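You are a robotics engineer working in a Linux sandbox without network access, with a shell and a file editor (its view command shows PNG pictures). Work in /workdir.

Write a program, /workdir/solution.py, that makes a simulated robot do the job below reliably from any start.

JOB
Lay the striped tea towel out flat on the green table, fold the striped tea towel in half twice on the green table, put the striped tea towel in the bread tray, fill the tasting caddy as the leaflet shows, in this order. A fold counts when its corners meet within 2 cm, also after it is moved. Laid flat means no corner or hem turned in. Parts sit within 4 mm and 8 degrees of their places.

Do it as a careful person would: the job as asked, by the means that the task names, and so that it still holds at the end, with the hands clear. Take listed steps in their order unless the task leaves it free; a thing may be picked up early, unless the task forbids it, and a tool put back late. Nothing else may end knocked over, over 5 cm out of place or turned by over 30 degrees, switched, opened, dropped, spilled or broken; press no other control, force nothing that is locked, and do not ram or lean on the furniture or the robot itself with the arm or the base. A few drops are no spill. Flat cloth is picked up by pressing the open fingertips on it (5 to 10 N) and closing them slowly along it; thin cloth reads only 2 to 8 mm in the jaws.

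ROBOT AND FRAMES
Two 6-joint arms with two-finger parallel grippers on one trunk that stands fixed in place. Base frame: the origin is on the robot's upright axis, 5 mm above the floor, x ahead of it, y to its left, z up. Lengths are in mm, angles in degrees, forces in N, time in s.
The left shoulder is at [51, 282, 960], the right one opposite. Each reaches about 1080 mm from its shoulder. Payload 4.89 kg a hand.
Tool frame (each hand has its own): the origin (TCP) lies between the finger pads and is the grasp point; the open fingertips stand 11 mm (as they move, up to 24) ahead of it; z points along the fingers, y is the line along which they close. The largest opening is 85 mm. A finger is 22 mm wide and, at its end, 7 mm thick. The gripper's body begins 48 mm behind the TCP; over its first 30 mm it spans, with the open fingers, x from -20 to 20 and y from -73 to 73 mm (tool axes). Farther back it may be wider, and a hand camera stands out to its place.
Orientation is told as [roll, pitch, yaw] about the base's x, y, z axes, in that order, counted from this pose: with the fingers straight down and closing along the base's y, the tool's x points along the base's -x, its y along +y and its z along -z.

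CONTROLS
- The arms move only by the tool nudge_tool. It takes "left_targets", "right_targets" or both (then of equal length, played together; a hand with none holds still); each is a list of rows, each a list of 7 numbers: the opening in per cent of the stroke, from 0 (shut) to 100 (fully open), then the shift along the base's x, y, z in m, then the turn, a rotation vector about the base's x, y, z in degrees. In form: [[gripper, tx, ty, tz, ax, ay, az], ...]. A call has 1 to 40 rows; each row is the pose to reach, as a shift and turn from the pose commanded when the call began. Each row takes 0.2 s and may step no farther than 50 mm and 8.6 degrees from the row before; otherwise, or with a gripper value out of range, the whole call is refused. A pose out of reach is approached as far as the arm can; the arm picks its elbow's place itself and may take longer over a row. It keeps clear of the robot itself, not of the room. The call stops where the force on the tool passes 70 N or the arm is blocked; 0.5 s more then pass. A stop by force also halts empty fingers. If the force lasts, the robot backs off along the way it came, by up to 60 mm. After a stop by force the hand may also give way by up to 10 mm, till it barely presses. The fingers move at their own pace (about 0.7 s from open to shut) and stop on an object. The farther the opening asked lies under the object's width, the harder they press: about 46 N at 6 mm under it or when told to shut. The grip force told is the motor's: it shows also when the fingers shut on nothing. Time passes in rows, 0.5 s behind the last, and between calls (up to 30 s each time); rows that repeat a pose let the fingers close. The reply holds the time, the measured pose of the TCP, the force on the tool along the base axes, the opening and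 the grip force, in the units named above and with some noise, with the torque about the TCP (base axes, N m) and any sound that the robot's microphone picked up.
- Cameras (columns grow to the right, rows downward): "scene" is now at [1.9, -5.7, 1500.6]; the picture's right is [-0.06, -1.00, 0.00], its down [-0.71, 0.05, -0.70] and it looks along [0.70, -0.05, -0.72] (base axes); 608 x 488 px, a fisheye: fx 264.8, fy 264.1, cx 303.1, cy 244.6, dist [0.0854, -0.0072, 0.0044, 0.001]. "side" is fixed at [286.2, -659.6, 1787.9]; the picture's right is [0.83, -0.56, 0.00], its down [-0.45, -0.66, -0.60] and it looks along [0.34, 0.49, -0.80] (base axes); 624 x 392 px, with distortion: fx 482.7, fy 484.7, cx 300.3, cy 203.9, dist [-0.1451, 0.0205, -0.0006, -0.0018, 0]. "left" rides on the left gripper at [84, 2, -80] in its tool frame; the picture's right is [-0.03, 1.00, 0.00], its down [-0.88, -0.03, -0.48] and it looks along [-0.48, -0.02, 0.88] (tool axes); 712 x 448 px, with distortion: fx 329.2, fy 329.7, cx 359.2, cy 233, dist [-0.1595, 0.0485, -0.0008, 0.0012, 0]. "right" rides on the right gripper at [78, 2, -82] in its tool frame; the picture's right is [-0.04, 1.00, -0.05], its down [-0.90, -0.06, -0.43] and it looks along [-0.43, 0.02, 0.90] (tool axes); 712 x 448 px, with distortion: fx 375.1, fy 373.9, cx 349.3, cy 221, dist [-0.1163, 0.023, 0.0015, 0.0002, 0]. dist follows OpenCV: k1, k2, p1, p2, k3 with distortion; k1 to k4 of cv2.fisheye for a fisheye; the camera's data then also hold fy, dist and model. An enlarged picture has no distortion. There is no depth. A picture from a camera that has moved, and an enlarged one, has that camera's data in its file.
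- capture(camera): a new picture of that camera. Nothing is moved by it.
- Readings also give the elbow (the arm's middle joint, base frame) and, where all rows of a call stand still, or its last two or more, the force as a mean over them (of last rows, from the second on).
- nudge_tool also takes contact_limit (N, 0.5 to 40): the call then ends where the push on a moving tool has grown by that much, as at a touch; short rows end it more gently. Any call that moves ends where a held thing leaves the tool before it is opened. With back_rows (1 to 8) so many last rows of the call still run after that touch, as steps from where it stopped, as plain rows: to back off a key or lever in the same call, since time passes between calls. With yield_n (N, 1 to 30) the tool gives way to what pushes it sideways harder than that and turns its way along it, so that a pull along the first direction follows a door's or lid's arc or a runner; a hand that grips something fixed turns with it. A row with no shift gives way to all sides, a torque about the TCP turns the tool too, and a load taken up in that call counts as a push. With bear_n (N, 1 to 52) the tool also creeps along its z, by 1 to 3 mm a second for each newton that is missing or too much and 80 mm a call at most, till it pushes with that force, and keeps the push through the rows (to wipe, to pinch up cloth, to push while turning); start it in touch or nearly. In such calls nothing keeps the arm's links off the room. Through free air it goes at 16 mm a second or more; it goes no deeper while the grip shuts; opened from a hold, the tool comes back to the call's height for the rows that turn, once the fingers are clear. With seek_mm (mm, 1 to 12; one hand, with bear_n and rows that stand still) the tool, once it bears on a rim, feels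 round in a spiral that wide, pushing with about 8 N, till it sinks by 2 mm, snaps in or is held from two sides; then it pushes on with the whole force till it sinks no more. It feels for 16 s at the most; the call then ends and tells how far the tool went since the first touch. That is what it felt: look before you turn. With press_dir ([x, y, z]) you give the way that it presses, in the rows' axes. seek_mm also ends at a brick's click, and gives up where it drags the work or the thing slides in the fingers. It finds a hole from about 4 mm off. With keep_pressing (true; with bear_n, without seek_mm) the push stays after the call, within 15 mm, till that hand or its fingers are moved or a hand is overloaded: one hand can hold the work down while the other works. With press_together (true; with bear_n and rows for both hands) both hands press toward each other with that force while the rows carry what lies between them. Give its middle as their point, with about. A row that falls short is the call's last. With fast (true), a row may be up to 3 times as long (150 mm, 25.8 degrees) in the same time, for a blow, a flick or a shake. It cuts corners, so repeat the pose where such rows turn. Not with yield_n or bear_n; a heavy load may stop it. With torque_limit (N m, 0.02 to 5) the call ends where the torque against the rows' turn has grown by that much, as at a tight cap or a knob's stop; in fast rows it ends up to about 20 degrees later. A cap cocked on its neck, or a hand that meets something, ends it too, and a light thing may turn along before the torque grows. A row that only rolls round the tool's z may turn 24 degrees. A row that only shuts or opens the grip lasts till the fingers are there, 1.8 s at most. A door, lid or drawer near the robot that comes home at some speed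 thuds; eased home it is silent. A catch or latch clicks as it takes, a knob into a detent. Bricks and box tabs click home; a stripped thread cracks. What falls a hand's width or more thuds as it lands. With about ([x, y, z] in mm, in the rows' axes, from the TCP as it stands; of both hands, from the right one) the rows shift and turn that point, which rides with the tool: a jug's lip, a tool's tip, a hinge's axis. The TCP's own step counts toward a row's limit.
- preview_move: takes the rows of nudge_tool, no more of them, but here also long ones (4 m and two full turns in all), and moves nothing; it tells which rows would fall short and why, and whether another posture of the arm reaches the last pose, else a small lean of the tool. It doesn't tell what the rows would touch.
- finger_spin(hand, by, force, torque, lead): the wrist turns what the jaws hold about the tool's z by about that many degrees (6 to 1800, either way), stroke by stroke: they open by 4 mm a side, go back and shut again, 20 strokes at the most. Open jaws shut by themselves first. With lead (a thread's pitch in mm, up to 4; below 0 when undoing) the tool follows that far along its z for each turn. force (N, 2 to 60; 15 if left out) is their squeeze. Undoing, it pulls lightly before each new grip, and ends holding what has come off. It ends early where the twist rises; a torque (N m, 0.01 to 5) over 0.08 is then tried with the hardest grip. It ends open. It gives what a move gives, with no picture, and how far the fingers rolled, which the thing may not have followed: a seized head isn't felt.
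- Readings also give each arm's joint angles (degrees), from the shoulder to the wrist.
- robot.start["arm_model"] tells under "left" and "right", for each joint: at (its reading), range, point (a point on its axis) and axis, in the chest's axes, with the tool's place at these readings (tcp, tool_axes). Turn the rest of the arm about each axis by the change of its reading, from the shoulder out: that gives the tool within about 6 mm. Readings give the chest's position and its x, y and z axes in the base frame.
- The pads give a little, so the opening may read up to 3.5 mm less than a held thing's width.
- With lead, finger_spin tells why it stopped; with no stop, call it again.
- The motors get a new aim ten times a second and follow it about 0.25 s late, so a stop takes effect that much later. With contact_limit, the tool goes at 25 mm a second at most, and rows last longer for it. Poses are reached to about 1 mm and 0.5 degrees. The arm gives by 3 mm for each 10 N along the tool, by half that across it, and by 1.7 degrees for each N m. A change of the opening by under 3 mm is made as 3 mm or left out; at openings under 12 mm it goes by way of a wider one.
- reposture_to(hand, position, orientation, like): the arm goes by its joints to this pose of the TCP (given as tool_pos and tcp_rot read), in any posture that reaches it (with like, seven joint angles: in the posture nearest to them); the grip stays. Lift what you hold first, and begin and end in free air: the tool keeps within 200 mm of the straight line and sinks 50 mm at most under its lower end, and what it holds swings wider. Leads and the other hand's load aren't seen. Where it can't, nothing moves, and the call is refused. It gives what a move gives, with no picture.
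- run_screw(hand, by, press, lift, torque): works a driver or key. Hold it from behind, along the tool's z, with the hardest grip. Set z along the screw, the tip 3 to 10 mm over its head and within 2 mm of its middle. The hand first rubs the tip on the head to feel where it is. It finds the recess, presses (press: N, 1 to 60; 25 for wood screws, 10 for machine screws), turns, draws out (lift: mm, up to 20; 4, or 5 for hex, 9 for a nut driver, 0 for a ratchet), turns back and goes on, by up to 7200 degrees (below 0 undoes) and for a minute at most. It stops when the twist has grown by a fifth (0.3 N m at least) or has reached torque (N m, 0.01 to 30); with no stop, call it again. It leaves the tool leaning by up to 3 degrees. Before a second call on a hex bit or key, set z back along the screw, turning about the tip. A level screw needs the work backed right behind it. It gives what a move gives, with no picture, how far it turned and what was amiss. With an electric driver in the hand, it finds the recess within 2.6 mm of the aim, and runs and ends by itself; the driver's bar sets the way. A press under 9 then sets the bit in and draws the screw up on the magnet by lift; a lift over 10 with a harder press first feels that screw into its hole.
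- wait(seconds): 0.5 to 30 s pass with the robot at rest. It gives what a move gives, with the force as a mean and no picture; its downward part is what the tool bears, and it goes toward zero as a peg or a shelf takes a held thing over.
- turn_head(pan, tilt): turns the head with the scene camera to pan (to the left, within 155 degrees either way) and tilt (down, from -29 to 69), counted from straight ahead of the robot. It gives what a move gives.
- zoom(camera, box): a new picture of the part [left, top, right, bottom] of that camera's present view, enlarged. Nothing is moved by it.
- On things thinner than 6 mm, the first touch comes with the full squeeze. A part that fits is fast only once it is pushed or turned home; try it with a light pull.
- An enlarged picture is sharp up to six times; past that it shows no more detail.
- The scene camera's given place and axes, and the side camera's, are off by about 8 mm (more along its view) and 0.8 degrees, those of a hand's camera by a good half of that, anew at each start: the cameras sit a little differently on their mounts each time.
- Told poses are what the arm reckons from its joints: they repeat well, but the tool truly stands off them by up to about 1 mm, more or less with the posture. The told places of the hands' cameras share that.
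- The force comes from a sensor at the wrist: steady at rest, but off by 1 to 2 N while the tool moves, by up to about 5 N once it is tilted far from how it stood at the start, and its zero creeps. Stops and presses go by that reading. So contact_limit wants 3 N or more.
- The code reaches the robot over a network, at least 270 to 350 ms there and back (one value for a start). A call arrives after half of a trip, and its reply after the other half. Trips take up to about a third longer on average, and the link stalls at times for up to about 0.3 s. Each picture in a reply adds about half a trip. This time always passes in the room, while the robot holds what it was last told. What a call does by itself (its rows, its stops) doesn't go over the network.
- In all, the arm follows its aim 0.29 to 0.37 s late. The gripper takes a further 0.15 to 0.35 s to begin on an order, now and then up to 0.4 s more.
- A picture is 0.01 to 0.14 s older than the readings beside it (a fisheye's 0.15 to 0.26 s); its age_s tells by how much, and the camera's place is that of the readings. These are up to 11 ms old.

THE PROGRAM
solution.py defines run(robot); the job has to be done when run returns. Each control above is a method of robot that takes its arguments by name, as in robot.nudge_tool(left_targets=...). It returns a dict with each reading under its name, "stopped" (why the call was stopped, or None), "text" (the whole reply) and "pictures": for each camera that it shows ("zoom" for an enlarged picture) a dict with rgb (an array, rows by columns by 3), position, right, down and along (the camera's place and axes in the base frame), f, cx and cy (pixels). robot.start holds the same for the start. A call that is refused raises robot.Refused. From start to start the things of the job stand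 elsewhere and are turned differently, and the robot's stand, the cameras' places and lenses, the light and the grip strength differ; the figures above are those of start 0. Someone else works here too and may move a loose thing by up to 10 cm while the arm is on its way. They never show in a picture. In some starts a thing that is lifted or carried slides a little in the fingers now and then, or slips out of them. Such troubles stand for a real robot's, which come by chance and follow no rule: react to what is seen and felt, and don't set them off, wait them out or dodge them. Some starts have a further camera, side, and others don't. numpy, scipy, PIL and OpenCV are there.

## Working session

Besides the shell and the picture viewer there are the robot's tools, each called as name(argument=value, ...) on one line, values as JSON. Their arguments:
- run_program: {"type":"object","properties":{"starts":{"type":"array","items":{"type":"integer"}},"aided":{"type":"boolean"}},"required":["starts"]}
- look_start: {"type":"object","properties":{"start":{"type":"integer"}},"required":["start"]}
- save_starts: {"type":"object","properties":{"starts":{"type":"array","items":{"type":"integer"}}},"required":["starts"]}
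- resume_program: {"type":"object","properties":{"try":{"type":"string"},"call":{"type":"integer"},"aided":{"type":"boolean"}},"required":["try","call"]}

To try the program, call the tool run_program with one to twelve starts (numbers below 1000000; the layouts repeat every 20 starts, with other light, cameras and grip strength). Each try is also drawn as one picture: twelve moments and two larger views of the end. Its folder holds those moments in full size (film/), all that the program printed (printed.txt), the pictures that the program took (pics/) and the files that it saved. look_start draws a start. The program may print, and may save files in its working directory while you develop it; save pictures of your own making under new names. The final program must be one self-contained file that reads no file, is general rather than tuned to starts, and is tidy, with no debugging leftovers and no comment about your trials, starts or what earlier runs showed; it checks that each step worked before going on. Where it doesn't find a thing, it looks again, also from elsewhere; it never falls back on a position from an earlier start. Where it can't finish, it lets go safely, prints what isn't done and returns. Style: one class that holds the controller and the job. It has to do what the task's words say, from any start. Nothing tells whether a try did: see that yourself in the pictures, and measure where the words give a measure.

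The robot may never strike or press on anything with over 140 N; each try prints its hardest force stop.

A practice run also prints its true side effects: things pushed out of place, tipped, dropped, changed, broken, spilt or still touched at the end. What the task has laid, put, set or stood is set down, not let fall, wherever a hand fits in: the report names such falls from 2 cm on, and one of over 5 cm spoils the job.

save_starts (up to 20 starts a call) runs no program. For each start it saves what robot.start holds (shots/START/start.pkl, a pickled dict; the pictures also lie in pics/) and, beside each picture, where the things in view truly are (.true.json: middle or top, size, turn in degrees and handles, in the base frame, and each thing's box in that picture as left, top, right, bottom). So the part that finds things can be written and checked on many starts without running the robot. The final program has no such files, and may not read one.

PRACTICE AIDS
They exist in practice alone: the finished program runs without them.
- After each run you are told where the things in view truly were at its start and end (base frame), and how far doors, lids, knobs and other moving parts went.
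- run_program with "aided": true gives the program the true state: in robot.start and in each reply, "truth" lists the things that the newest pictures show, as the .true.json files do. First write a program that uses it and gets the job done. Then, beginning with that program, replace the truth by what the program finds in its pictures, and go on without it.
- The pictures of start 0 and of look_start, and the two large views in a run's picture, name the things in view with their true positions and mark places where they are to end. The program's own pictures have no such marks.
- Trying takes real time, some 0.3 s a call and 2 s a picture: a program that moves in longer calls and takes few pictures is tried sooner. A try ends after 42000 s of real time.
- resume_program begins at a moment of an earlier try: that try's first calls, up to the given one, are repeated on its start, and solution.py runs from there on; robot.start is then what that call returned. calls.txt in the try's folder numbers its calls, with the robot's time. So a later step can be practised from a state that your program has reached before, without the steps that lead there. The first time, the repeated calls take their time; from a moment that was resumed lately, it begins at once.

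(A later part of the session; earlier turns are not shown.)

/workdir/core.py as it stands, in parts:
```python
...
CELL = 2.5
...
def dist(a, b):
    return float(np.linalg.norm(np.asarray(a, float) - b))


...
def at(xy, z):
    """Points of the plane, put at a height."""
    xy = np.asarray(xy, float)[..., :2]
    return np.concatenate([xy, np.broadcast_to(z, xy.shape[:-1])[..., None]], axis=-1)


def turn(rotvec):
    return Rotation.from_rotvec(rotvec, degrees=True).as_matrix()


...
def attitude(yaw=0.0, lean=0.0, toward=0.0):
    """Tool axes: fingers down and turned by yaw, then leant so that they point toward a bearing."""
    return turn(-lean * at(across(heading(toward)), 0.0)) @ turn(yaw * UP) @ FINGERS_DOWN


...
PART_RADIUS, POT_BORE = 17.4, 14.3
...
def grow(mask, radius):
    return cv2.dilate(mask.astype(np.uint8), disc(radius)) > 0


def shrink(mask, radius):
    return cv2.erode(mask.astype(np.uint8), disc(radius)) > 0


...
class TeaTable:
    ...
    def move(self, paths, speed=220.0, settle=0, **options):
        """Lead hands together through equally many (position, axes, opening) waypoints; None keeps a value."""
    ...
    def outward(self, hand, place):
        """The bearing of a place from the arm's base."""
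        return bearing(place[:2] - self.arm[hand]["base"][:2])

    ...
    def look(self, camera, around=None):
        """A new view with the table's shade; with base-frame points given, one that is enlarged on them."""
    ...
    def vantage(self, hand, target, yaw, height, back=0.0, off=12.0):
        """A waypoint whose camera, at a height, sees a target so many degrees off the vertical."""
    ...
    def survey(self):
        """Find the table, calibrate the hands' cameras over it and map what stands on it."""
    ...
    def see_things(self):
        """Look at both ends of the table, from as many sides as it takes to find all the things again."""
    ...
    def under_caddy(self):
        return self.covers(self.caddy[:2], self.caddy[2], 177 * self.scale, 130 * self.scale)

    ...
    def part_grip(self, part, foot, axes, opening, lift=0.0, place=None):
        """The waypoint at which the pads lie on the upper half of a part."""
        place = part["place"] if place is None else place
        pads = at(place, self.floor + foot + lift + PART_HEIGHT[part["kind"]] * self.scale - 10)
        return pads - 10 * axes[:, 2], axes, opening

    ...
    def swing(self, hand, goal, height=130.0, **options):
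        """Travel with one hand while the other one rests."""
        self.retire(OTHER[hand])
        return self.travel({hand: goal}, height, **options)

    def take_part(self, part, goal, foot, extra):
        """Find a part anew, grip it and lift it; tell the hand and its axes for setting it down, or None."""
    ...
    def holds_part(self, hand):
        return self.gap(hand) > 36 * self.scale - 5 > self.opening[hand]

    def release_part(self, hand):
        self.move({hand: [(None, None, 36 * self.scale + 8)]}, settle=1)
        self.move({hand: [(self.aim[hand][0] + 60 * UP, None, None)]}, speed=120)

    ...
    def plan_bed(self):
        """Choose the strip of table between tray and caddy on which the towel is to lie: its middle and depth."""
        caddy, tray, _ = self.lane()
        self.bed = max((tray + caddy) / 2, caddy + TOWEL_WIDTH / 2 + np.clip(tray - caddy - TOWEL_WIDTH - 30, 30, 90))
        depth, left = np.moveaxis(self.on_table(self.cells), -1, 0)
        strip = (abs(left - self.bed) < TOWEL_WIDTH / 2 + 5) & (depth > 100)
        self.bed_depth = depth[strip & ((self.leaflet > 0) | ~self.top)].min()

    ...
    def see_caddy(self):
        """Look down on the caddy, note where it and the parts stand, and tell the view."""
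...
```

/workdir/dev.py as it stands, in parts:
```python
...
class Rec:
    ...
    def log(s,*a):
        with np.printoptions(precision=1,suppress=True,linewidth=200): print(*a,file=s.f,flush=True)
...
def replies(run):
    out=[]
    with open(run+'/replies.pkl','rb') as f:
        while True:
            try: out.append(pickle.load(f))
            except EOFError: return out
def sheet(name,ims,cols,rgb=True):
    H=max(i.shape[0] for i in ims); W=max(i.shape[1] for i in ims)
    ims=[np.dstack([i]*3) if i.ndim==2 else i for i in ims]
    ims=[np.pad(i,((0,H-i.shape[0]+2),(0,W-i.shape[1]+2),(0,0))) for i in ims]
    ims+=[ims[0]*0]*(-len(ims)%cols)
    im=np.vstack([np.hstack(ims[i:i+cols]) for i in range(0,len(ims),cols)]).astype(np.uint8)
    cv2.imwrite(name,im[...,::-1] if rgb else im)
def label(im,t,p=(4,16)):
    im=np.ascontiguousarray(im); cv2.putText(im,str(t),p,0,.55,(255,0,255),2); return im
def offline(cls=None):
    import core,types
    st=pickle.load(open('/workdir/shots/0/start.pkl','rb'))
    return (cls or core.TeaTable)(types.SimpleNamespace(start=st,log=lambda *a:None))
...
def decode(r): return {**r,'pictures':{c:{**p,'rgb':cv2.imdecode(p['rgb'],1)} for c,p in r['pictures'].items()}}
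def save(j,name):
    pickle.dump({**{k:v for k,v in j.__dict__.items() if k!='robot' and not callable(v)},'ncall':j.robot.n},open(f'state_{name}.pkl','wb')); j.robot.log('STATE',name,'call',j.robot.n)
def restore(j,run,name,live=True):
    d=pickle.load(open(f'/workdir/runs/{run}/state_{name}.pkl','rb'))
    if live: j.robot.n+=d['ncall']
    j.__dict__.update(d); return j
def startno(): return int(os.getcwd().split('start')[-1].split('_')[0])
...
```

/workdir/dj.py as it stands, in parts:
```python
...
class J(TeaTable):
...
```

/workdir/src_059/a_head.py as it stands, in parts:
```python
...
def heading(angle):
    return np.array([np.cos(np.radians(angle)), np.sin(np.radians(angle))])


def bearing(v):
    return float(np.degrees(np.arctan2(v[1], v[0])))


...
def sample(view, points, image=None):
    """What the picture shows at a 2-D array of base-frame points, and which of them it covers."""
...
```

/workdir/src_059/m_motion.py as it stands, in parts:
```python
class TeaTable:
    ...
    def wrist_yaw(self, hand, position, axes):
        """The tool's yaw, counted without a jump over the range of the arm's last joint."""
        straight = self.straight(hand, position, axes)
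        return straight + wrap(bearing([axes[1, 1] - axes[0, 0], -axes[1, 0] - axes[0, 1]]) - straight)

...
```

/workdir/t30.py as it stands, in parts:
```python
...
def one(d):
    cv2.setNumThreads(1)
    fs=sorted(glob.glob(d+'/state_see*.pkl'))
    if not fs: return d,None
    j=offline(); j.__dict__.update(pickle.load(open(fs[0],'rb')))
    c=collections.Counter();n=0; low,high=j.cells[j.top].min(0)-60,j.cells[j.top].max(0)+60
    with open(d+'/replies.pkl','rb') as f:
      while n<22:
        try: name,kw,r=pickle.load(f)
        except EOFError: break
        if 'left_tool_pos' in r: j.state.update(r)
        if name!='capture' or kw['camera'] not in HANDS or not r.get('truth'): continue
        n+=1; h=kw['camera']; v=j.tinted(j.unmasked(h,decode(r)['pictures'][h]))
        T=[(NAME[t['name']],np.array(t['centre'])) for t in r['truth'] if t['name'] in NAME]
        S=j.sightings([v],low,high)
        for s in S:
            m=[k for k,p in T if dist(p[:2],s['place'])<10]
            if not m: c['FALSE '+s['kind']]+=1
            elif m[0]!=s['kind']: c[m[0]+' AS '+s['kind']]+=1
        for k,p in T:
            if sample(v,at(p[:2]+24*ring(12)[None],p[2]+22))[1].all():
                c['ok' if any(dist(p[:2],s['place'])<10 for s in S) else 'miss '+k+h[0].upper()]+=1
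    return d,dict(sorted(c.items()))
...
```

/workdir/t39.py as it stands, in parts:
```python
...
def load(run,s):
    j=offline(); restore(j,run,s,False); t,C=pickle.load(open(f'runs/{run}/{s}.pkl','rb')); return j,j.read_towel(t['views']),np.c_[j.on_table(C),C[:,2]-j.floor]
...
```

```bash
cd /workdir && for s in 74 80; do echo == $s; sed -n '/>> put_in_tray/,$p' runs/059_start$s/log.txt | grep -v "^#.*capture" | grep -n -E "STOP|TXT|carry_part|DBG" | grep -v "contact_limit" | cut -c1-230 | head -42; done
```

```text
== 74
4:DBG caddy [[-0.4, 0.2, 0.0, -0.0], 1.64]
5:DBG fill [['pot', 'pot', 'pot', 'red', 'orange', 'purple'], [77.9, 70.0, 159.04, 83.11, 107.1, 139.22]]
14:DBG touch [1.24]
17:>> carry_part [{'kind': 'pot', 'place': [873.1, -125.0], 'foot': 10.42}, [873.1, -125.0], 10.42] = True cpu 0.5
19:DBG caddy [[0.2, 0.1, 0.1, 0.0], 1.5]
20:DBG fill [['pot', 'pot', 'pot', 'red', 'orange', 'purple'], [78.44, 0.15, 159.25, 84.76, 104.69, 139.36]]
29:DBG touch [0.59]
32:>> carry_part [{'kind': 'pot', 'place': [874.4, -177.5], 'foot': 10.42}, [874.4, -177.5], 10.42] = True cpu 0.5
34:DBG caddy [[-0.3, 0.1, -0.0, 0.0], 1.34]
35:DBG fill [['pot', 'pot', 'pot', 'red', 'orange', 'purple'], [0.43, 0.24, 158.95, 83.92, 103.87, 139.08]]
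44:DBG touch [1.39]
47:>> carry_part [{'kind': 'pot', 'place': [875.2, -230.0], 'foot': 10.42}, [875.2, -230.0], 10.42] = True cpu 0.5
49:DBG caddy [[0.2, -0.1, 0.0, 0.0], 1.2]
50:DBG fill [['pot', 'pot', 'pot', 'red', 'orange', 'purple'], [0.21, 0.32, 0.34, 81.26, 104.03, 139.28]]
56:#778 nudge_tool t=2178.4 real=6592 R[11] [867.9, -134.8, 855.1] [0, -10, 10] F[-0.7, -0.4, 0.2] g26.9  STOP stopped in row 7 (right hand): the held thing left the tool; the commanded pose is now the
59:>> carry_part [{'kind': 'red', 'place': [954.3, -150.4], 'foot': 0.0}, [820.5, -125.9], 10.42] = False cpu 0.4
68:DBG caddy [[0.1, -0.0, 0.0, -0.0], 1.2]
69:DBG fill [['pot', 'pot', 'pot', 'red', 'orange', 'purple'], [0.18, 0.39, 0.41, 64.26, 104.16, 139.4]]
76:>> carry_part [{'kind': 'red', 'place': [933.4, -147.6], 'foot': 0.0}, [820.6, -125.9], 10.42] = False cpu 0.6
85:DBG caddy [[0.1, 0.1, -0.0, -0.0], 1.2]
86:DBG fill [['pot', 'pot', 'pot', 'red', 'orange', 'purple'], [0.2, 0.21, 0.29, 64.14, 104.32, 139.56]]
93:>> carry_part [{'kind': 'red', 'place': [933.4, -147.6], 'foot': 0.0}, [820.8, -125.9], 10.42] = False cpu 0.7
102:DBG caddy [[-0.2, -0.1, -0.0, 0.0], 1.2]
103:DBG fill [['pot', 'pot', 'pot', 'red', 'orange', 'purple'], [0.17, 0.21, 0.23, 64.49, 104.24, 139.31]]
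110:>> carry_part [{'kind': 'red', 'place': [933.6, -147.5], 'foot': 0.0}, [820.6, -126.0], 10.42] = False cpu 0.6
119:DBG caddy [[0.1, 0.1, 0.0, 0.0], 1.2]
120:DBG fill [['pot', 'pot', 'pot', 'red', 'orange', 'purple'], [0.32, 0.31, 0.29, 63.95, 104.36, 139.38]]
127:>> carry_part [{'kind': 'red', 'place': [933.4, -146.7], 'foot': 0.0}, [820.7, -125.9], 10.42] = False cpu 0.6
136:DBG caddy [[-0.1, 0.0, -0.0, -0.0], 1.2]
137:DBG fill [['pot', 'pot', 'pot', 'red', 'orange', 'purple'], [0.4, 0.38, 0.22, 64.01, 104.27, 139.3]]
144:>> carry_part [{'kind': 'red', 'place': [933.4, -146.7], 'foot': 0.0}, [820.6, -125.8], 10.42] = False cpu 0.6
153:DBG caddy [[0.0, -0.0, 0.1, -0.0], 1.19]
154:DBG fill [['pot', 'pot', 'pot', 'red', 'orange', 'purple'], [0.26, 0.24, 0.29, 64.36, 104.98, 139.32]]
161:>> carry_part [{'kind': 'red', 'place': [933.4, -147.5], 'foot': 0.0}, [820.5, -125.9], 10.42] = False cpu 0.6
170:DBG caddy [[0.2, -0.0, -0.1, 0.0], 1.2]
171:DBG fill [['pot', 'pot', 'pot', 'red', 'orange', 'purple'], [0.26, 0.29, 0.24, 64.09, 105.11, 139.54]]
178:>> carry_part [{'kind': 'red', 'place': [933.4, -147.6], 'foot': 0.0}, [820.8, -125.9], 10.42] = False cpu 0.6
187:DBG caddy [[-0.0, 0.2, 0.0, -0.0], 1.2]
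188:DBG fill [['pot', 'pot', 'pot', 'red', 'orange', 'purple'], [0.31, 0.34, 0.28, 64.09, 105.17, 139.53]]
195:>> carry_part [{'kind': 'red', 'place': [933.6, -146.6], 'foot': 0.0}, [820.8, -125.7], 10.42] = False cpu 0.6
204:DBG caddy [[0.0, -0.1, -0.0, 0.0], 1.2]
205:DBG fill [['pot', 'pot', 'pot', 'red', 'orange', 'purple'], [0.41, 0.19, 0.45, 64.01, 105.08, 139.51]]
== 80
4:DBG caddy [[-0.8, -0.1, 0.0, -0.0], 1.83]
5:DBG fill [['pot', 'pot', 'pot', 'red', 'orange', 'purple'], [78.8, 100.75, 165.39, 92.79, 133.01, 105.66]]
14:DBG touch [1.51]
17:>> carry_part [{'kind': 'pot', 'place': [838.8, -242.6], 'foot': 11.07}, [838.8, -242.6], 11.07] = True cpu 0.5
19:DBG caddy [[0.3, 0.1, -0.0, 0.0], 1.67]
20:DBG fill [['pot', 'pot', 'pot', 'red', 'orange', 'purple'], [0.79, 100.74, 165.7, 92.88, 132.17, 105.94]]
24:>> carry_part [{'kind': 'pot', 'place': [933.6, -337.6], 'foot': 0.0}, [836.4, -298.4], 11.07] = False cpu 0.4
33:DBG caddy [[-0.1, -0.1, 0.1, 0.0], 1.68]
34:DBG fill [['pot', 'pot', 'pot', 'red', 'orange', 'purple'], [0.84, 98.65, 165.68, 92.5, 131.5, 100.91]]
43:DBG touch [1.11]
46:>> carry_part [{'kind': 'pot', 'place': [836.4, -298.4], 'foot': 11.07}, [836.4, -298.4], 11.07] = True cpu 0.5
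48:DBG caddy [[0.1, 0.2, -0.0, -0.0], 1.52]
49:DBG fill [['pot', 'pot', 'pot', 'red', 'orange', 'purple'], [0.76, 0.82, 165.73, 91.62, 131.67, 100.96]]
58:DBG touch [0.61]
61:>> carry_part [{'kind': 'pot', 'place': [833.7, -354.2], 'foot': 11.07}, [833.7, -354.2], 11.07] = True cpu 0.5
63:DBG caddy [[-0.4, -0.1, -0.0, 0.0], 1.36]
64:DBG fill [['pot', 'pot', 'pot', 'red', 'orange', 'purple'], [1.18, 0.81, 0.91, 92.21, 132.25, 100.59]]
73:DBG touch [1.25]
76:>> carry_part [{'kind': 'red', 'place': [782.9, -239.8], 'foot': 11.07}, [782.9, -239.8], 11.07] = True cpu 0.5
78:DBG caddy [[0.2, 0.1, 0.0, 0.0], 1.17]
79:DBG fill [['pot', 'pot', 'pot', 'red', 'orange', 'purple'], [0.87, 0.84, 1.2, 1.07, 131.96, 100.79]]
88:DBG touch [1.74]
91:>> carry_part [{'kind': 'orange', 'place': [780.4, -295.6], 'foot': 11.07}, [780.4, -295.6], 11.07] = True cpu 0.7
93:DBG caddy [[0.1, -0.1, -0.0, -0.0], 1.11]
94:DBG fill [['pot', 'pot', 'pot', 'red', 'orange', 'purple'], [1.09, 0.79, 0.85, 0.94, 1.61, 102.25]]
100:#312 nudge_tool t=802.8 real=1951 R[11] [733.1, -342.1, 856.8] [0, -10, 21] F[-0.5, 0.1, -1.2] g28.8  STOP stopped in row 7 (right hand): the held thing left the tool; the commanded pose is now the
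103:>> carry_part [{'kind': 'purple', 'place': [673.1, -328.0], 'foot': 0.0}, [777.7, -351.5], 11.07] = False cpu 0.6
112:DBG caddy [[0.0, -0.1, 0.0, 0.0], 1.14]
113:DBG fill [['pot', 'pot', 'pot', 'red', 'orange', 'purple'], [1.1, 0.78, 0.88, 1.15, 1.5]]
122:DBG caddy [[-0.1, -0.1, 0.0, -0.0], 1.13]
123:DBG fill [['pot', 'pot', 'pot', 'red', 'orange', 'purple'], [0.8, 1.12, 0.78, 0.94, 1.58]]
132:DBG caddy [[0.1, 0.1, -0.1, 0.0], 1.13]
133:DBG fill [['pot', 'pot', 'pot', 'red', 'orange', 'purple'], [0.72, 0.88, 0.99, 1.09, 1.35]]
142:DBG caddy [[-0.2, -0.0, 0.1, -0.0], 1.15]
143:DBG fill [['pot', 'pot', 'pot', 'red', 'orange', 'purple'], [0.75, 0.9, 1.08, 1.0, 0.98]]
152:DBG caddy [[0.1, 0.1, -0.1, 0.0], 1.14]
153:DBG fill [['pot', 'pot', 'pot', 'red', 'orange', 'purple'], [1.0, 0.82, 0.8, 1.04, 0.73]]
162:DBG caddy [[-0.1, 0.0, 0.1, -0.0], 1.12]
163:DBG fill [['pot', 'pot', 'pot', 'red', 'orange', 'purple'], [0.77, 0.65, 1.1, 1.03, 0.69]]
172:DBG caddy [[0.2, 0.0, -0.0, 0.0], 1.12]
173:DBG fill [['pot', 'pot', 'pot', 'red', 'orange', 'purple'], [0.76, 1.16, 0.81, 1.14, 1.68]]
182:DBG caddy [[-0.1, 0.0, -0.0, -0.0], 1.13]
```

```bash
cd /workdir && sed -n '/^#772 /,/^#796 /p' runs/059_start74/log.txt | cut -c1-200; sed -n '/^#308 /,/^#323 /p' runs/059_start80/log.txt | cut -c1-200; python3 - <<'E'
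from dj import *
ims=[]
for run,ns in (('059_start74',(773,788,790,792)),('059_start80',(307,317,320,322))):
    with open(f'runs/{run}/replies.pkl','rb') as f:
        for n in range(1,max(ns)+1):
            name,kw,r=pickle.load(f)
            if n in(778,779,312,313): print(r['text'][-420:])
            if n in ns and r['pictures']: ims.append(label(list(decode(r)['pictures'].values())[0]['rgb'],f'{run} {n}'))
sheet('v/a.png',ims,2)
E
sed -n 70,202p src/c_things.py
```

```text
#772 nudge_tool t=2168.0 real=6579 R[7] [937.7, -152.7, 942.0] [0, -10, 17] F[-0.9, -0.4, 0.4] g85.1 
#773 capture t=None real=6580 right pic167 TRUE [[773, 537, 744], [775, 535, 753], [774, 538, 756], [773, 535, 742]] open 0.25 top 763.0
>> spot_part ['right', {'kind': 'red', 'place': [954.2, -150.5], 'foot': 0.0}] = True cpu 0.2
#774 nudge_tool t=2170.8 real=6582 R[6] [952.5, -150.6, 817.9] [0, -10, 8] F[-0.8, -0.3, 0.4] g48.0 
#775 capture t=None real=6583 right pic168 TRUE [[773, 537, 744], [775, 535, 753], [774, 538, 756], [773, 535, 742]] open 0.25 top 763.0
#776 nudge_tool t=2173.9 real=6586 R[6] [952.4, -150.7, 776.1] [0, -10, 8] F[-0.8, -0.1, 0.5] g48.0 {'contact_limit': 6}
#777 nudge_tool t=2175.9 real=6588 R[3] [952.4, -150.7, 776.2] [0, -10, 8] F[-0.9, -0.1, 0.5] g33.9 
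#778 nudge_tool t=2178.4 real=6592 R[11] [867.9, -134.8, 855.1] [0, -10, 10] F[-0.7, -0.4, 0.2] g26.9  STOP stopped in row 7 (right hand): the held thing left the tool; the commanded pose is now the
#779 nudge_tool t=2180.4 real=6594 R[2] [867.9, -134.7, 854.9] [0, -10, 11] F[-0.7, -0.3, 0.3] g42.9 
#780 nudge_tool t=2181.9 real=6595 R[3] [868.0, -135.0, 915.4] [0, -10, 11] F[-0.9, -0.4, -0.1] g42.9 
>> carry_part [{'kind': 'red', 'place': [954.3, -150.4], 'foot': 0.0}, [820.5, -125.9], 10.42] = False cpu 0.4
#781 nudge_tool t=2186.7 real=6600 L[19] [782.3, 443.9, 1046.3] [0, 8, -78] F[-0.2, 1.5, 1.2] g85.1 R[19] [849.8, -149.9, 1046.5] [0, 8, 92] F[0.0, 0.0, -0.7] g85.1 
#782 capture t=None real=6600 left pic169 TRUE [[773, 537, 744], [775, 535, 753], [774, 538, 756], [773, 535, 742]] open 0.25 top 763.0
#783 capture t=None real=6601 right pic170 TRUE [[773, 537, 744], [775, 535, 753], [774, 538, 756], [773, 535, 742]] open 0.25 top 763.0
#784 nudge_tool t=2192.4 real=6606 L[19] [751.4, 447.1, 1046.5] [0, 8, 7] F[0.9, 0.6, 0.8] g85.1 R[19] [819.2, -148.3, 1045.9] [0, 8, 7] F[-0.6, 0.1, -0.1] g85.1 
#785 capture t=None real=6607 left pic171 TRUE [[773, 537, 744], [775, 535, 753], [774, 538, 756], [773, 535, 742]] open 0.25 top 763.0
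#786 capture t=None real=6607 right pic172 TRUE [[773, 537, 744], [775, 535, 753], [774, 538, 756], [773, 535, 742]] open 0.25 top 763.0
#787 nudge_tool t=2198.4 real=6613 L[16] [896.1, 454.1, 1006.2] [0, 8, -53] F[-0.4, 1.0, 1.1] g85.1 R[16] [926.2, -210.7, 1047.7] [0, -19, 67] F[-1.3, -0.5, 0.8] g85.1 
#788 capture t=None real=6614 left pic173 TRUE [[773, 537, 744], [775, 535, 753], [774, 538, 756], [773, 535, 742]] open 0.25 top 763.0
#789 capture t=None real=6615 right pic174 TRUE [[773, 537, 744], [775, 535, 753], [774, 538, 756], [773, 535, 742]] open 0.25 top 763.0
#790 nudge_tool t=2203.7 real=6621 L[10] [661.0, 429.3, 1006.0] [0, 8, -23] F[-0.2, 0.8, 0.8] g85.1 R[10] [725.4, -158.7, 1006.8] [0, 8, 37] F[-0.4, 0.1, -0.3] g85.1 
#791 capture t=None real=6622 left pic175 TRUE [[773, 537, 744], [775, 535, 753], [774, 538, 756], [773, 535, 742]] open 0.25 top 763.0
#792 capture t=None real=6623 right pic176 TRUE [[773, 537, 744], [775, 535, 753], [774, 538, 756], [773, 535, 742]] open 0.25 top 763.0
#793 nudge_tool t=2211.7 real=6631 L[22] [795.5, 459.8, 1005.9] [0, 8, 87] F[-0.1, 0.3, 0.4] g85.1 R[22] [876.5, -148.1, 1006.0] [0, 8, -73] F[-1.3, 0.1, 0.7] g85.1 
#794 capture t=None real=6632 left pic177 TRUE [[773, 537, 744], [775, 535, 753], [774, 538, 756], [773, 535, 742]] open 0.25 top 763.0
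#795 capture t=None real=6633 right pic178 TRUE [[773, 537, 744], [775, 535, 753], [774, 538, 756], [773, 535, 742]] open 0.25 top 763.0
>> see_things [] = None cpu 6.8
#796 nudge_tool t=2219.2 real=6641 L[17] [480.1, 530.3, 1069.9] [0, 0, 0] F[0.6, 1.2, 1.1] g85.1 
#308 nudge_tool t=794.3 real=1943 R[8] [671.7, -328.6, 819.6] [0, -10, 0] F[0.5, -0.4, -0.1] g49.9 
#309 capture t=None real=1944 right pic95 TRUE [[710, 460, 745], [719, 463, 747], [716, 464, 749], [711, 459, 741]] open 0.26 top 762.0
#310 nudge_tool t=797.6 real=1946 R[6] [671.5, -328.0, 777.8] [0, -10, 0] F[0.1, -0.3, 0.2] g49.9 {'contact_limit': 6}
#311 nudge_tool t=800.4 real=1948 R[3] [671.4, -328.0, 777.8] [0, -10, 0] F[0.0, -0.3, 0.4] g36.0 
#312 nudge_tool t=802.8 real=1951 R[11] [733.1, -342.1, 856.8] [0, -10, 21] F[-0.5, 0.1, -1.2] g28.8  STOP stopped in row 7 (right hand): the held thing left the tool; the commanded pose is now the
#313 nudge_tool t=804.8 real=1952 R[2] [733.2, -342.1, 856.6] [0, -10, 21] F[-0.3, -0.2, -0.9] g45.0 
#314 nudge_tool t=806.5 real=1953 R[3] [732.7, -342.2, 916.3] [0, -10, 21] F[0.7, 0.4, -1.3] g45.0 
>> carry_part [{'kind': 'purple', 'place': [673.1, -328.0], 'foot': 0.0}, [777.7, -351.5], 11.07] = False cpu 0.6
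#315 nudge_tool t=811.4 real=1957 L[19] [837.4, 334.2, 1041.9] [0, 8, -87] F[0.0, 0.7, -0.8] g85.2 R[19] [822.5, -258.7, 1039.7] [0, 8, 83] F[0.7, -0.6, -0.4] g84.9 
#316 capture t=None real=1957 left pic96 TRUE [[710, 460, 745], [719, 463, 747], [716, 464, 749], [711, 459, 741]] open 0.26 top 762.0
#317 capture t=None real=1958 right pic97 TRUE [[710, 460, 745], [719, 463, 747], [716, 464, 749], [711, 459, 741]] open 0.26 top 762.0
#318 nudge_tool t=817.4 real=1962 L[19] [814.7, 330.4, 1042.1] [0, 8, -2] F[1.3, 0.4, -0.3] g85.2 R[19] [794.1, -260.3, 1039.5] [0, 8, -2] F[1.2, 0.3, 0.4] g84.9 
#319 capture t=None real=1963 left pic98 TRUE [[710, 460, 745], [719, 463, 747], [716, 464, 749], [711, 459, 741]] open 0.26 top 762.0
#320 capture t=None real=1964 right pic99 TRUE [[710, 460, 745], [719, 463, 747], [716, 464, 749], [711, 459, 741]] open 0.26 top 762.0
#321 nudge_tool t=823.6 real=1968 L[16] [892.1, 327.2, 1001.5] [0, 8, -62] F[1.3, 0.7, -1.3] g84.9 R[16] [919.2, -285.0, 1016.9] [0, -4, 58] F[-0.3, -0.2, -0.5] g84.9 
#322 capture t=None real=1969 left pic100 TRUE [[710, 460, 745], [719, 463, 747], [716, 464, 749], [711, 459, 741]] open 0.26 top 762.0
#323 capture t=None real=1970 right pic101 TRUE [[710, 460, 745], [719, 463, 747], [716, 464, 749], [711, 459, 741]] open 0.26 top 762.0
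.56]
right_still pressing with: 10
right_ft_torque: [0.04, -0.09, -0.03]
right_finger_gap: 25.6
right_gripper_force: 0.5
right_joint angles: [20.3, 77.3, 0.0, 25.9, 120.0, 87.3, -76.6]
right_elbow: [447.0, -270.1, 1054.0]
right joints allow a turn about the tool's z of: [250.0, -90.0]
chest position: [-0.1, -0.0, 959.9]
chest axes: [[1.0, 0.0, 0.0002], [0.0, 1.0, 0.0], [-0.0002, 0.0, 1.0]]
head pan, tilt: [0.0, 42.1]
 10.5]
right_still pressing with: 10
right_ft_torque: [0.0, -0.14, -0.05]
right_finger_gap: 25.9
right_gripper_force: 2.2
right_joint angles: [20.3, 77.3, 0.0, 26.4, 121.0, 87.3, -76.6]
right_elbow: [447.1, -270.0, 1053.0]
left joints allow a turn about the tool's z of: [90.0, -250.0]
chest position: [-0.3, -0.0, 959.9]
chest axes: [[1.0, 0.0, 0.0003], [0.0, 1.0, 0.0], [-0.0003, 0.0, 1.0]]
head pan, tilt: [0.0, 42.1]
ight_gripper_force: 0.2
right_joint angles: [10.4, 52.9, 0.0, 58.0, 121.1, 89.9, -0.1]
right_elbow: [392.1, -352.0, 1215.8]
right joints allow a turn about the tool's z of: [170.0, -170.0]
chest position: [-0.1, -0.1, 959.9]
chest axes: [[1.0, 0.0, 0.0], [0.0, 1.0, 0.0], [0.0, 0.0, 1.0]]
head pan, tilt: [0.0, 42.1]
stopped in row 7 (right hand): the held thing left the tool; the commanded pose is now the measured one
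.3]
right_mean force: [-0.54, -0.39, 0.22]
right_ft_torque: [0.04, -0.07, -0.04]
right_finger_gap: 42.9
right_gripper_force: 0.0
right_joint angles: [10.4, 53.0, 0.0, 57.9, 120.9, 89.8, -0.2]
right_elbow: [393.0, -351.9, 1215.9]
right joints allow a turn about the tool's z of: [170.0, -170.0]
chest position: [0.0, -0.1, 959.9]
chest axes: [[1.0, 0.0, 0.0], [0.0, 1.0, 0.0], [0.0, 0.0, 1.0]]
head pan, tilt: [0.0, 42.1]
right_gripper_force: 0.0
right_joint angles: [-6.4, 30.9, 0.0, 97.6, 137.2, 85.5, -27.2]
right_elbow: [277.9, -438.1, 1325.0]
right joints allow a turn about the tool's z of: [200.0, -140.0]
chest position: [0.0, 0.0, 959.9]
chest axes: [[1.0, 0.0, 0.0], [0.0, 1.0, 0.0], [0.0, 0.0, 1.0]]
head pan, tilt: [0.0, 42.0]
stopped in row 7 (right hand): the held thing left the tool; the commanded pose is now the measured one
-0.9]
right_mean force: [-0.39, 0.01, -0.9]
right_ft_torque: [0.04, -0.06, 0.01]
right_finger_gap: 45.0
right_gripper_force: 0.1
right_joint angles: [-6.4, 30.9, 0.0, 97.7, 137.4, 85.5, -27.2]
right_elbow: [277.9, -438.1, 1325.0]
right joints allow a turn about the tool's z of: [200.0, -140.0]
chest position: [0.0, 0.0, 959.9]
chest axes: [[1.0, 0.0, 0.0], [0.0, 1.0, 0.0], [0.0, 0.0, 1.0]]
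head pan, tilt: [0.0, 42.0]
    glow = tint[0] + tint[1]
    if strength < 0.2:
        return "pot" if tint[1] > 0.08 else None
    if 41 < angle < 110:
        return "purple"
    if -30 < angle < 41 and (strength > 1.1 or strength > 0.5 and glow > 0.05):
        return "red"
    return "orange" if -100 < angle <= -30 and glow > (0.1 if strength > 1.25 else 0.27) else None


def find_parts(view, floor, low, high, scale=1.0):
    """Jars and pots by their round tops, as (kind, place, clarity)."""
    height = floor + 45 * scale
    image, seen = sample(view, at(grid(low, high), height))
    log = cv2.GaussianBlur(np.log(image.astype(np.float32) + 20), (0, 0), 0.7)
    slope_y, slope_x = np.gradient(log, axis=(0, 1))
    radii = PART_RADIUS * scale * np.array([0.84, 0.92, 1.0, 1.08])
    votes = np.zeros((len(radii), *seen.shape), np.float32)
    for x, y in ring(24)[:12].astype(np.float32):
        radial, sideways = (abs(slope_x * a + slope_y * b).max(axis=-1) for a, b in ((x, y), (-y, x)))
        edge = cv2.dilate(np.clip((radial - 2 * sideways) / 0.03, 0, 1), disc(1))
        for vote, radius in zip(votes, radii):
            for sign in (1, -1):
                vote += np.roll(edge, (round(sign * radius * y), round(sign * radius * x)), (0, 1)) / 24
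    votes = cv2.GaussianBlur(votes.max(axis=0), (0, 0), 0.8) * shrink(seen, 20)
    tint = shades(image) - view["table"]
    parts = []
    for row, column in np.argwhere((votes > 0.7) & (votes == cv2.dilate(votes, np.ones((25, 25))))):
        spots = np.array([column, row]) + np.arange(1, 20 * scale)[:, None, None] * ring(24)
        patch = cv2.remap(tint, spots.astype(np.float32), None, cv2.INTER_LINEAR)
        middle = np.median(patch[:14], axis=(0, 1))
        kind = colour_name(middle)
        even = np.mean(abs(patch[:14, :, 1:] - middle[1:]).max(axis=-1) < (0.15 if kind == "pot" else 0.45))
        hollow = np.mean(patch[13:, :, 0].max(axis=0) > patch[10:14, :, 0].min(axis=0) + 0.12)
        if kind and even > 0.85 and (kind != "pot" or hollow > 0.7 and patch[13:, :, 0].max(axis=0).min() > -0.3):
            place = on_plane(view, project(view, at(low + np.array([column, row]), height)),
                             floor + PART_HEIGHT[kind] * scale)[0]
            parts.append((kind, place, float(votes[row, column])))
    return parts


def fit_circles(view, circles, start, steps):
    """Fit parameters so that circles follow edges; circles(p) gives middles, radius, height and the edge's sign."""
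    image = cv2.GaussianBlur(np.log(view["rgb"].astype(np.float32) + 20), (0, 0), 1.0)
    spokes = ring(48)

    def weakness(p, width):
        middles, radius, height, sign = circles(p)
        (inner, seen), (outer, also) = (sample(view, at(middles[:, None] + (radius + d) * spokes, height), image)
                                        for d in (-width, width))
        step = sign * (inner - outer).mean(axis=-1) if sign else abs(inner - outer).max(axis=-1)
        return -np.mean(np.arcsinh(step / 0.15) * seen * also)

    best = np.array(start, float)
    for width in (2.5, 1.2, 0.6):
        simplex = np.vstack([best, best + np.diag(steps) * width])
        best = optimize.minimize(weakness, best, (width,), "Nelder-Mead",
                                 options={"initial_simplex": simplex, "xatol": 0.02, "fatol": 1e-3}).x
    return best, -weakness(best, 1.2)


def hue(tint):
    """Hue angle (red near 0, blue above, yellow below) and strength of colour."""
    red, blue = tint[..., 1] - 0.22, tint[..., 2] - 0.05
    return np.degrees(np.arctan2(blue, red)), np.hypot(red, blue)


def is_wood(tint):
    """Warm colours of any kind: wood is told from stripes and lids by its breadth."""
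    angle, strength = hue(tint)
    return (strength > 0.17) & (tint[..., 1] > 0.25) & (angle < 75) & (angle > -100)


def is_red(tint):
    angle, strength = hue(tint)
    return (strength > 0.4) & (angle > -55) & (angle < 45)


def find_caddies(view, floor, low, high):
    """Middle, direction of the rows and scale of whatever looks like the caddy's sockets, the clearest first."""
    image, seen = sample(view, at(grid(low, high, 2), floor + 12))
    tint = shades(image) - view["table"]
    wood = ndimage.binary_fill_holes(shrink(grow(is_wood(tint) & seen, 1), 1))
    fits = []
    for piece in blobs(grow(shrink(wood, 15), 15), 2500):
        middle, sides, angle = cv2.minAreaRect(outline(piece) * 2)
        angle, scale = angle + 90 * (sides[1] > sides[0]), max(sides) / 174
        covered = max(128 * scale - min(sides), 6) * heading(angle + 90)
        if max(sides) < 225:
            fits.append(max((fit_caddy(view, floor, [*(low + middle + share * covered), angle, scale])
                             for share in (0, 0.5, -0.5)), key=lambda fit: fit[1]))
    return [fit for fit, clarity in sorted(fits, key=lambda f: -f[1]) if clarity > CADDY_CLARITY]


def centre_part(view, part, floor, scale):
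    """The exact place of a part, from the rim of its top; None if that does not show near its place."""
    radius, sign = (POT_BORE, -1) if part["kind"] == "pot" else (PART_RADIUS, 0)
    height = floor + part["foot"] + PART_HEIGHT[part["kind"]] * scale
    for start in part["place"] + np.vstack([(0, 0), 3.5 * ring(4)]):
        place, clarity = fit_circles(view, lambda p: (p[None], radius * scale, height, sign), start, [1.0, 1.0])
        if clarity > 1.4 and dist(place, part["place"]) < 8:
            return place
    return None


def find_tray(view, floor, low, high):
    """Middle, direction of the long side, length and width of the tray, or None."""
    image, seen = sample(view, at(grid(low, high, 2), floor + TRAY_HEIGHT))
    for piece in blobs(grow(shrink(is_wood(shades(image) - view["table"]) & seen, 12), 12), 8000):
        middle, sides, angle = cv2.minAreaRect(outline(piece) * 2)
        whole = seen[grow(piece, 2) & ~piece].mean() > 0.85 and 4 * piece.sum() > 0.7 * np.prod(sides)
        if whole and 150 < min(sides) < 260 and 215 < max(sides) < 330:
            return low + middle, wrap(angle + 90 * (sides[1] > sides[0]), 180), max(sides), min(sides)
    return None


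def fit_caddy(view, floor, start):
    """Fit the rims of the caddy's sockets to a view, beginning with a guess; tell the fit and its clarity."""
    return fit_circles(view, lambda p: (placed(SOCKETS * p[3], p[:2], p[2]), SOCKET_RADIUS * p[3],
                                        floor + SOCKET_HEIGHT * p[3], 1), start, [1.5, 1.5, 1, 0.01])


def read_labels(view, floor, caddy):
    """The caddy, turned so that its second row is the labelled one, and the kind of part for each socket."""
    def label_shades(fit):
        spots = LABELS[:, None] + grid((-12, -1.5), (13, 2), 1.5).reshape(-1, 2)
        image, _ = sample(view, at(placed(spots * fit[3], fit[:2], fit[2]), floor + SOCKET_FLOOR * fit[3]))
        return np.median(shades(image), axis=1)

    caddy = max((caddy, caddy + [0, 0, 180, 0]), key=lambda fit: label_shades(fit).std(axis=0).prod())
    light, red, blue = label_shades(caddy).T
    order = max(itertools.permutations(JARS), key=lambda o: light[o.index("orange")] + (blue - red)[o.index("purple")])
    return caddy, ["pot"] * 3 + list(order)
```

View /workdir/v/a.png

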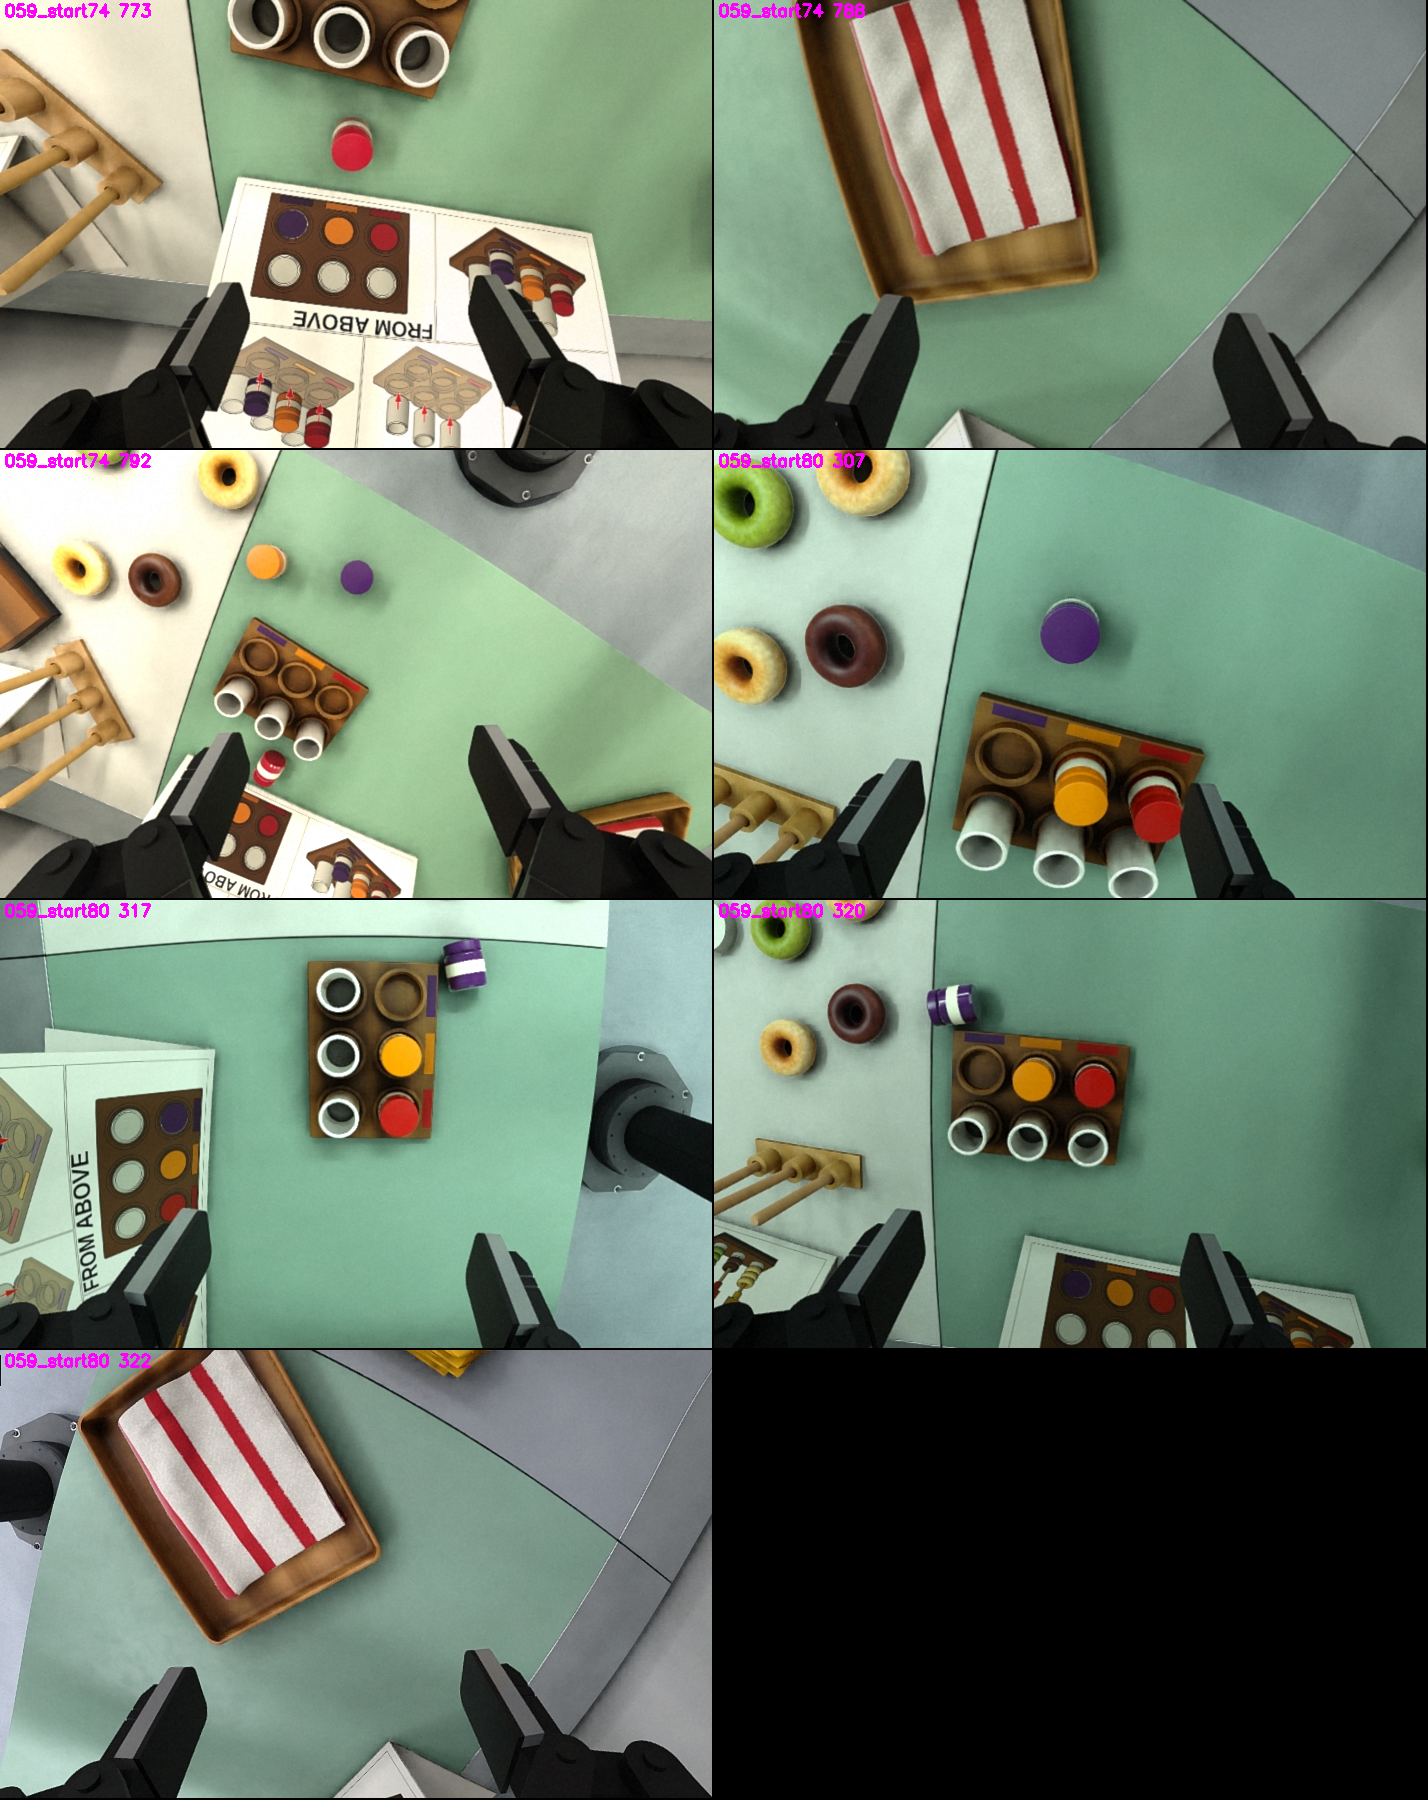

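```bash
cd /workdir && python3 -c "import scipy;print(scipy.__version__)"; cat > t41.py <<'E'
from dj import *
rows=[]
for d in sorted(glob.glob('runs/05[89]*')):
    s=sorted(glob.glob(d+'/see*_top.png'))[1].split('/')[-1][:5]
    j=offline(); restore(j,d[5:],s,False); t,C=pickle.load(open(f'{d}/{s}.pkl','rb'))
    row=[]
    for p in j.parts[2:]:
        for v in t['views']:
            b=bearing(v['origin'][:2]-p['place']); A=heading(b+np.linspace(-80,80,40)).T
            P=np.array([at(p['place']+PART_RADIUS*j.scale*A,j.floor+z*j.scale) for z in np.arange(50,-2,-.5)])
            im,seen=sample(v,P); im=im*seen[...,None]; im[0::20,:3]=(0,255,255); row.append(im)
    rows+=row+[row[0]*0]*(8-len(row))
sheet('v/a.png',rows,32)
E
python3 t41.py
```

```text
1.16.1
```

View /workdir/v/a.png

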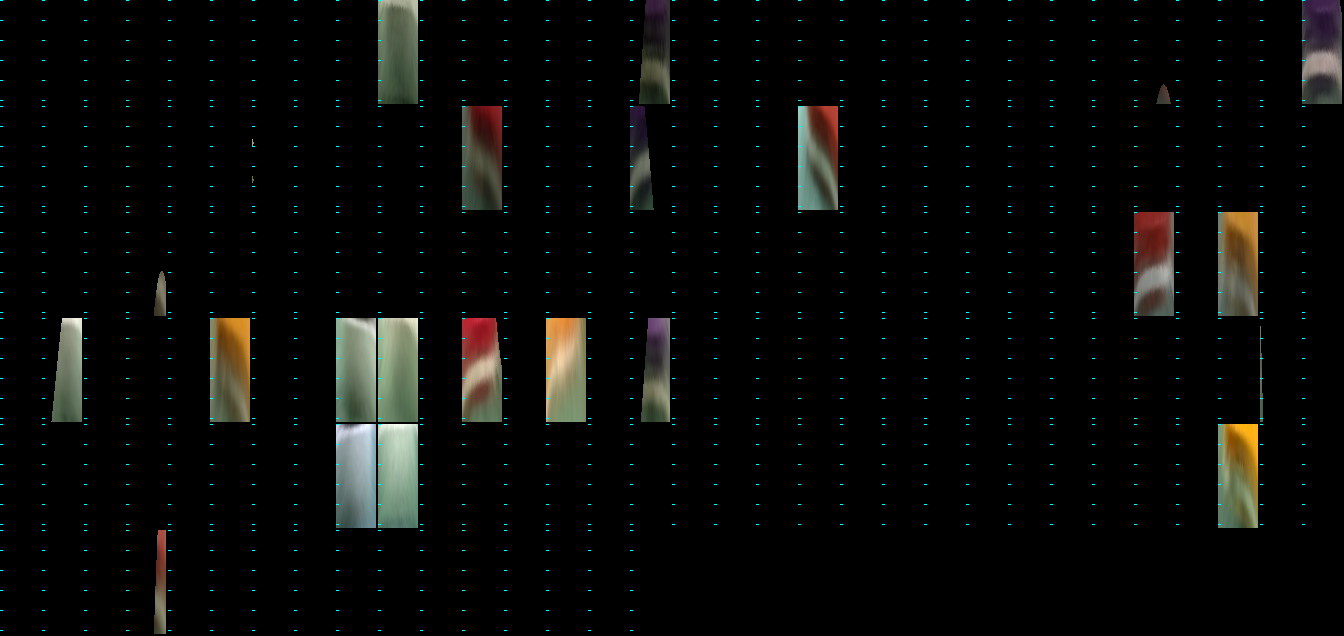

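```bash
cd /workdir && python3 - <<'E'
from dj import *
with open('runs/059_start80/replies.pkl','rb') as f:
    for n in range(1,321):
        name,kw,r=pickle.load(f)
        if n in(307,320): print([t for t in r['truth'] if 'blueb' in t['name']])
E
cat > solution.py <<'E'
import sys; sys.path.insert(0,"/workdir")
from dj import *
def topple(j,part,place,height,lean):
    taken=j.take_part(part,place,0.0,0.0)
    if not taken: return
    hand,axes=taken
    j.swing(hand,j.part_grip(part,0,axes,None,75,place),height=120,settle=1)
    if j.holds_part(hand):
        R=turn(lean*axes[:,1])@axes
        j.move({hand:[j.part_grip(part,0,R,None,75,place),j.part_grip(part,0,R,None,height,place)]},speed=80,settle=1)
    j.release_part(hand)
def run(robot):
    r=Rec(robot); j=J(r); j.survey(); j.plan_bed(); save(j,'survey')
    rng=np.random.default_rng(startno())
    picks=[j.parts[rng.integers(3)],j.parts[3+startno()%3],j.parts[3+(startno()+1)%3]]
    used=[]
    for k,part in enumerate(picks):
        others=[p['place'] for p in j.parts if p is not part]+used
        d=ndimage.distance_transform_edt(~j.under_caddy())*CELL
        ok=((d>12)&(d<45) if k!=startno()%4 else shrink(j.under_caddy(),12))&shrink(j.top,25)&~grow(j.leaflet>0,25)
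        for o in others: ok&=np.linalg.norm(j.cells-o,axis=-1)>75
        if not ok.any(): continue
        place=j.cells[ok][rng.integers(ok.sum())]; used.append(place)
        topple(j,part,place,30 if k==startno()%4 else 12,-50)
        j.parts=[p for p in j.parts if p is not part]
    save(j,'fallen')
    views=[]; look=j.look
    j.look=lambda *a:(views.append(look(*a)),views[-1])[1]
    j.see_things(); j.look=look
    out={'views':views,'fine':[]}
    j.see_caddy()
    for t in [t for t in r.truth if 'jar' in t['name'] or 'spoon pot' in t['name']]:
        m=np.array(t['middle'])[:2]
        if min(dist(m,u) for u in used)<70:
            V=[]
            for d in (-90,0,90):
                j.swing('right',j.vantage('right',m,j.outward('right',m)+d,280,0,28),settle=1); V.append(j.look('right'))
            out['fine'].append((t,V)); r.log('FALLEN',t)
    pickle.dump(out,open('fallen.pkl','wb')); save(j,'end')
E
python3 - <<'E'
import sys; sys.path.insert(0,'/workdir')
from core import *
R=attitude(0); print((turn(-50*R[:,1])@R).round(2))
E
```

```text
[{'name': 'blueberry jam jar', 'centre': [674.0, -328.0, 757.0], 'size': [37.0, 37.0, 43.0], 'yaw': -163.0, 'tilt': 0, 'foot_top_z': [735.0, 778.0]}]
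[{'name': 'blueberry jam jar', 'centre': [715.0, -377.0, 753.0], 'size': [37.0, 37.0, 43.0], 'yaw': -171.0, 'tilt': 91, 'foot_top_z': [729.0, 778.0]}]
[[-0.64  0.    0.77]
 [ 0.    1.    0.  ]
 [-0.77  0.   -0.64]]
```

```bash
cd /workdir && python3 - <<'E'
s=open('solution.py').read()
s=s.replace("    hand,axes=taken\n","    hand,axes=taken\n    axes=turn((j.outward(hand,place)-75-j.wrist_yaw(hand,at(place,800),axes))*UP)@axes\n").replace("t['middle']","t['centre']").replace("30 if k==startno()%4 else 12,-50)","60 if k==startno()%4 else 45,55)")
open('solution.py','w').write(s)
E
cp solution.py drop.py
```

```text
(no output)
```

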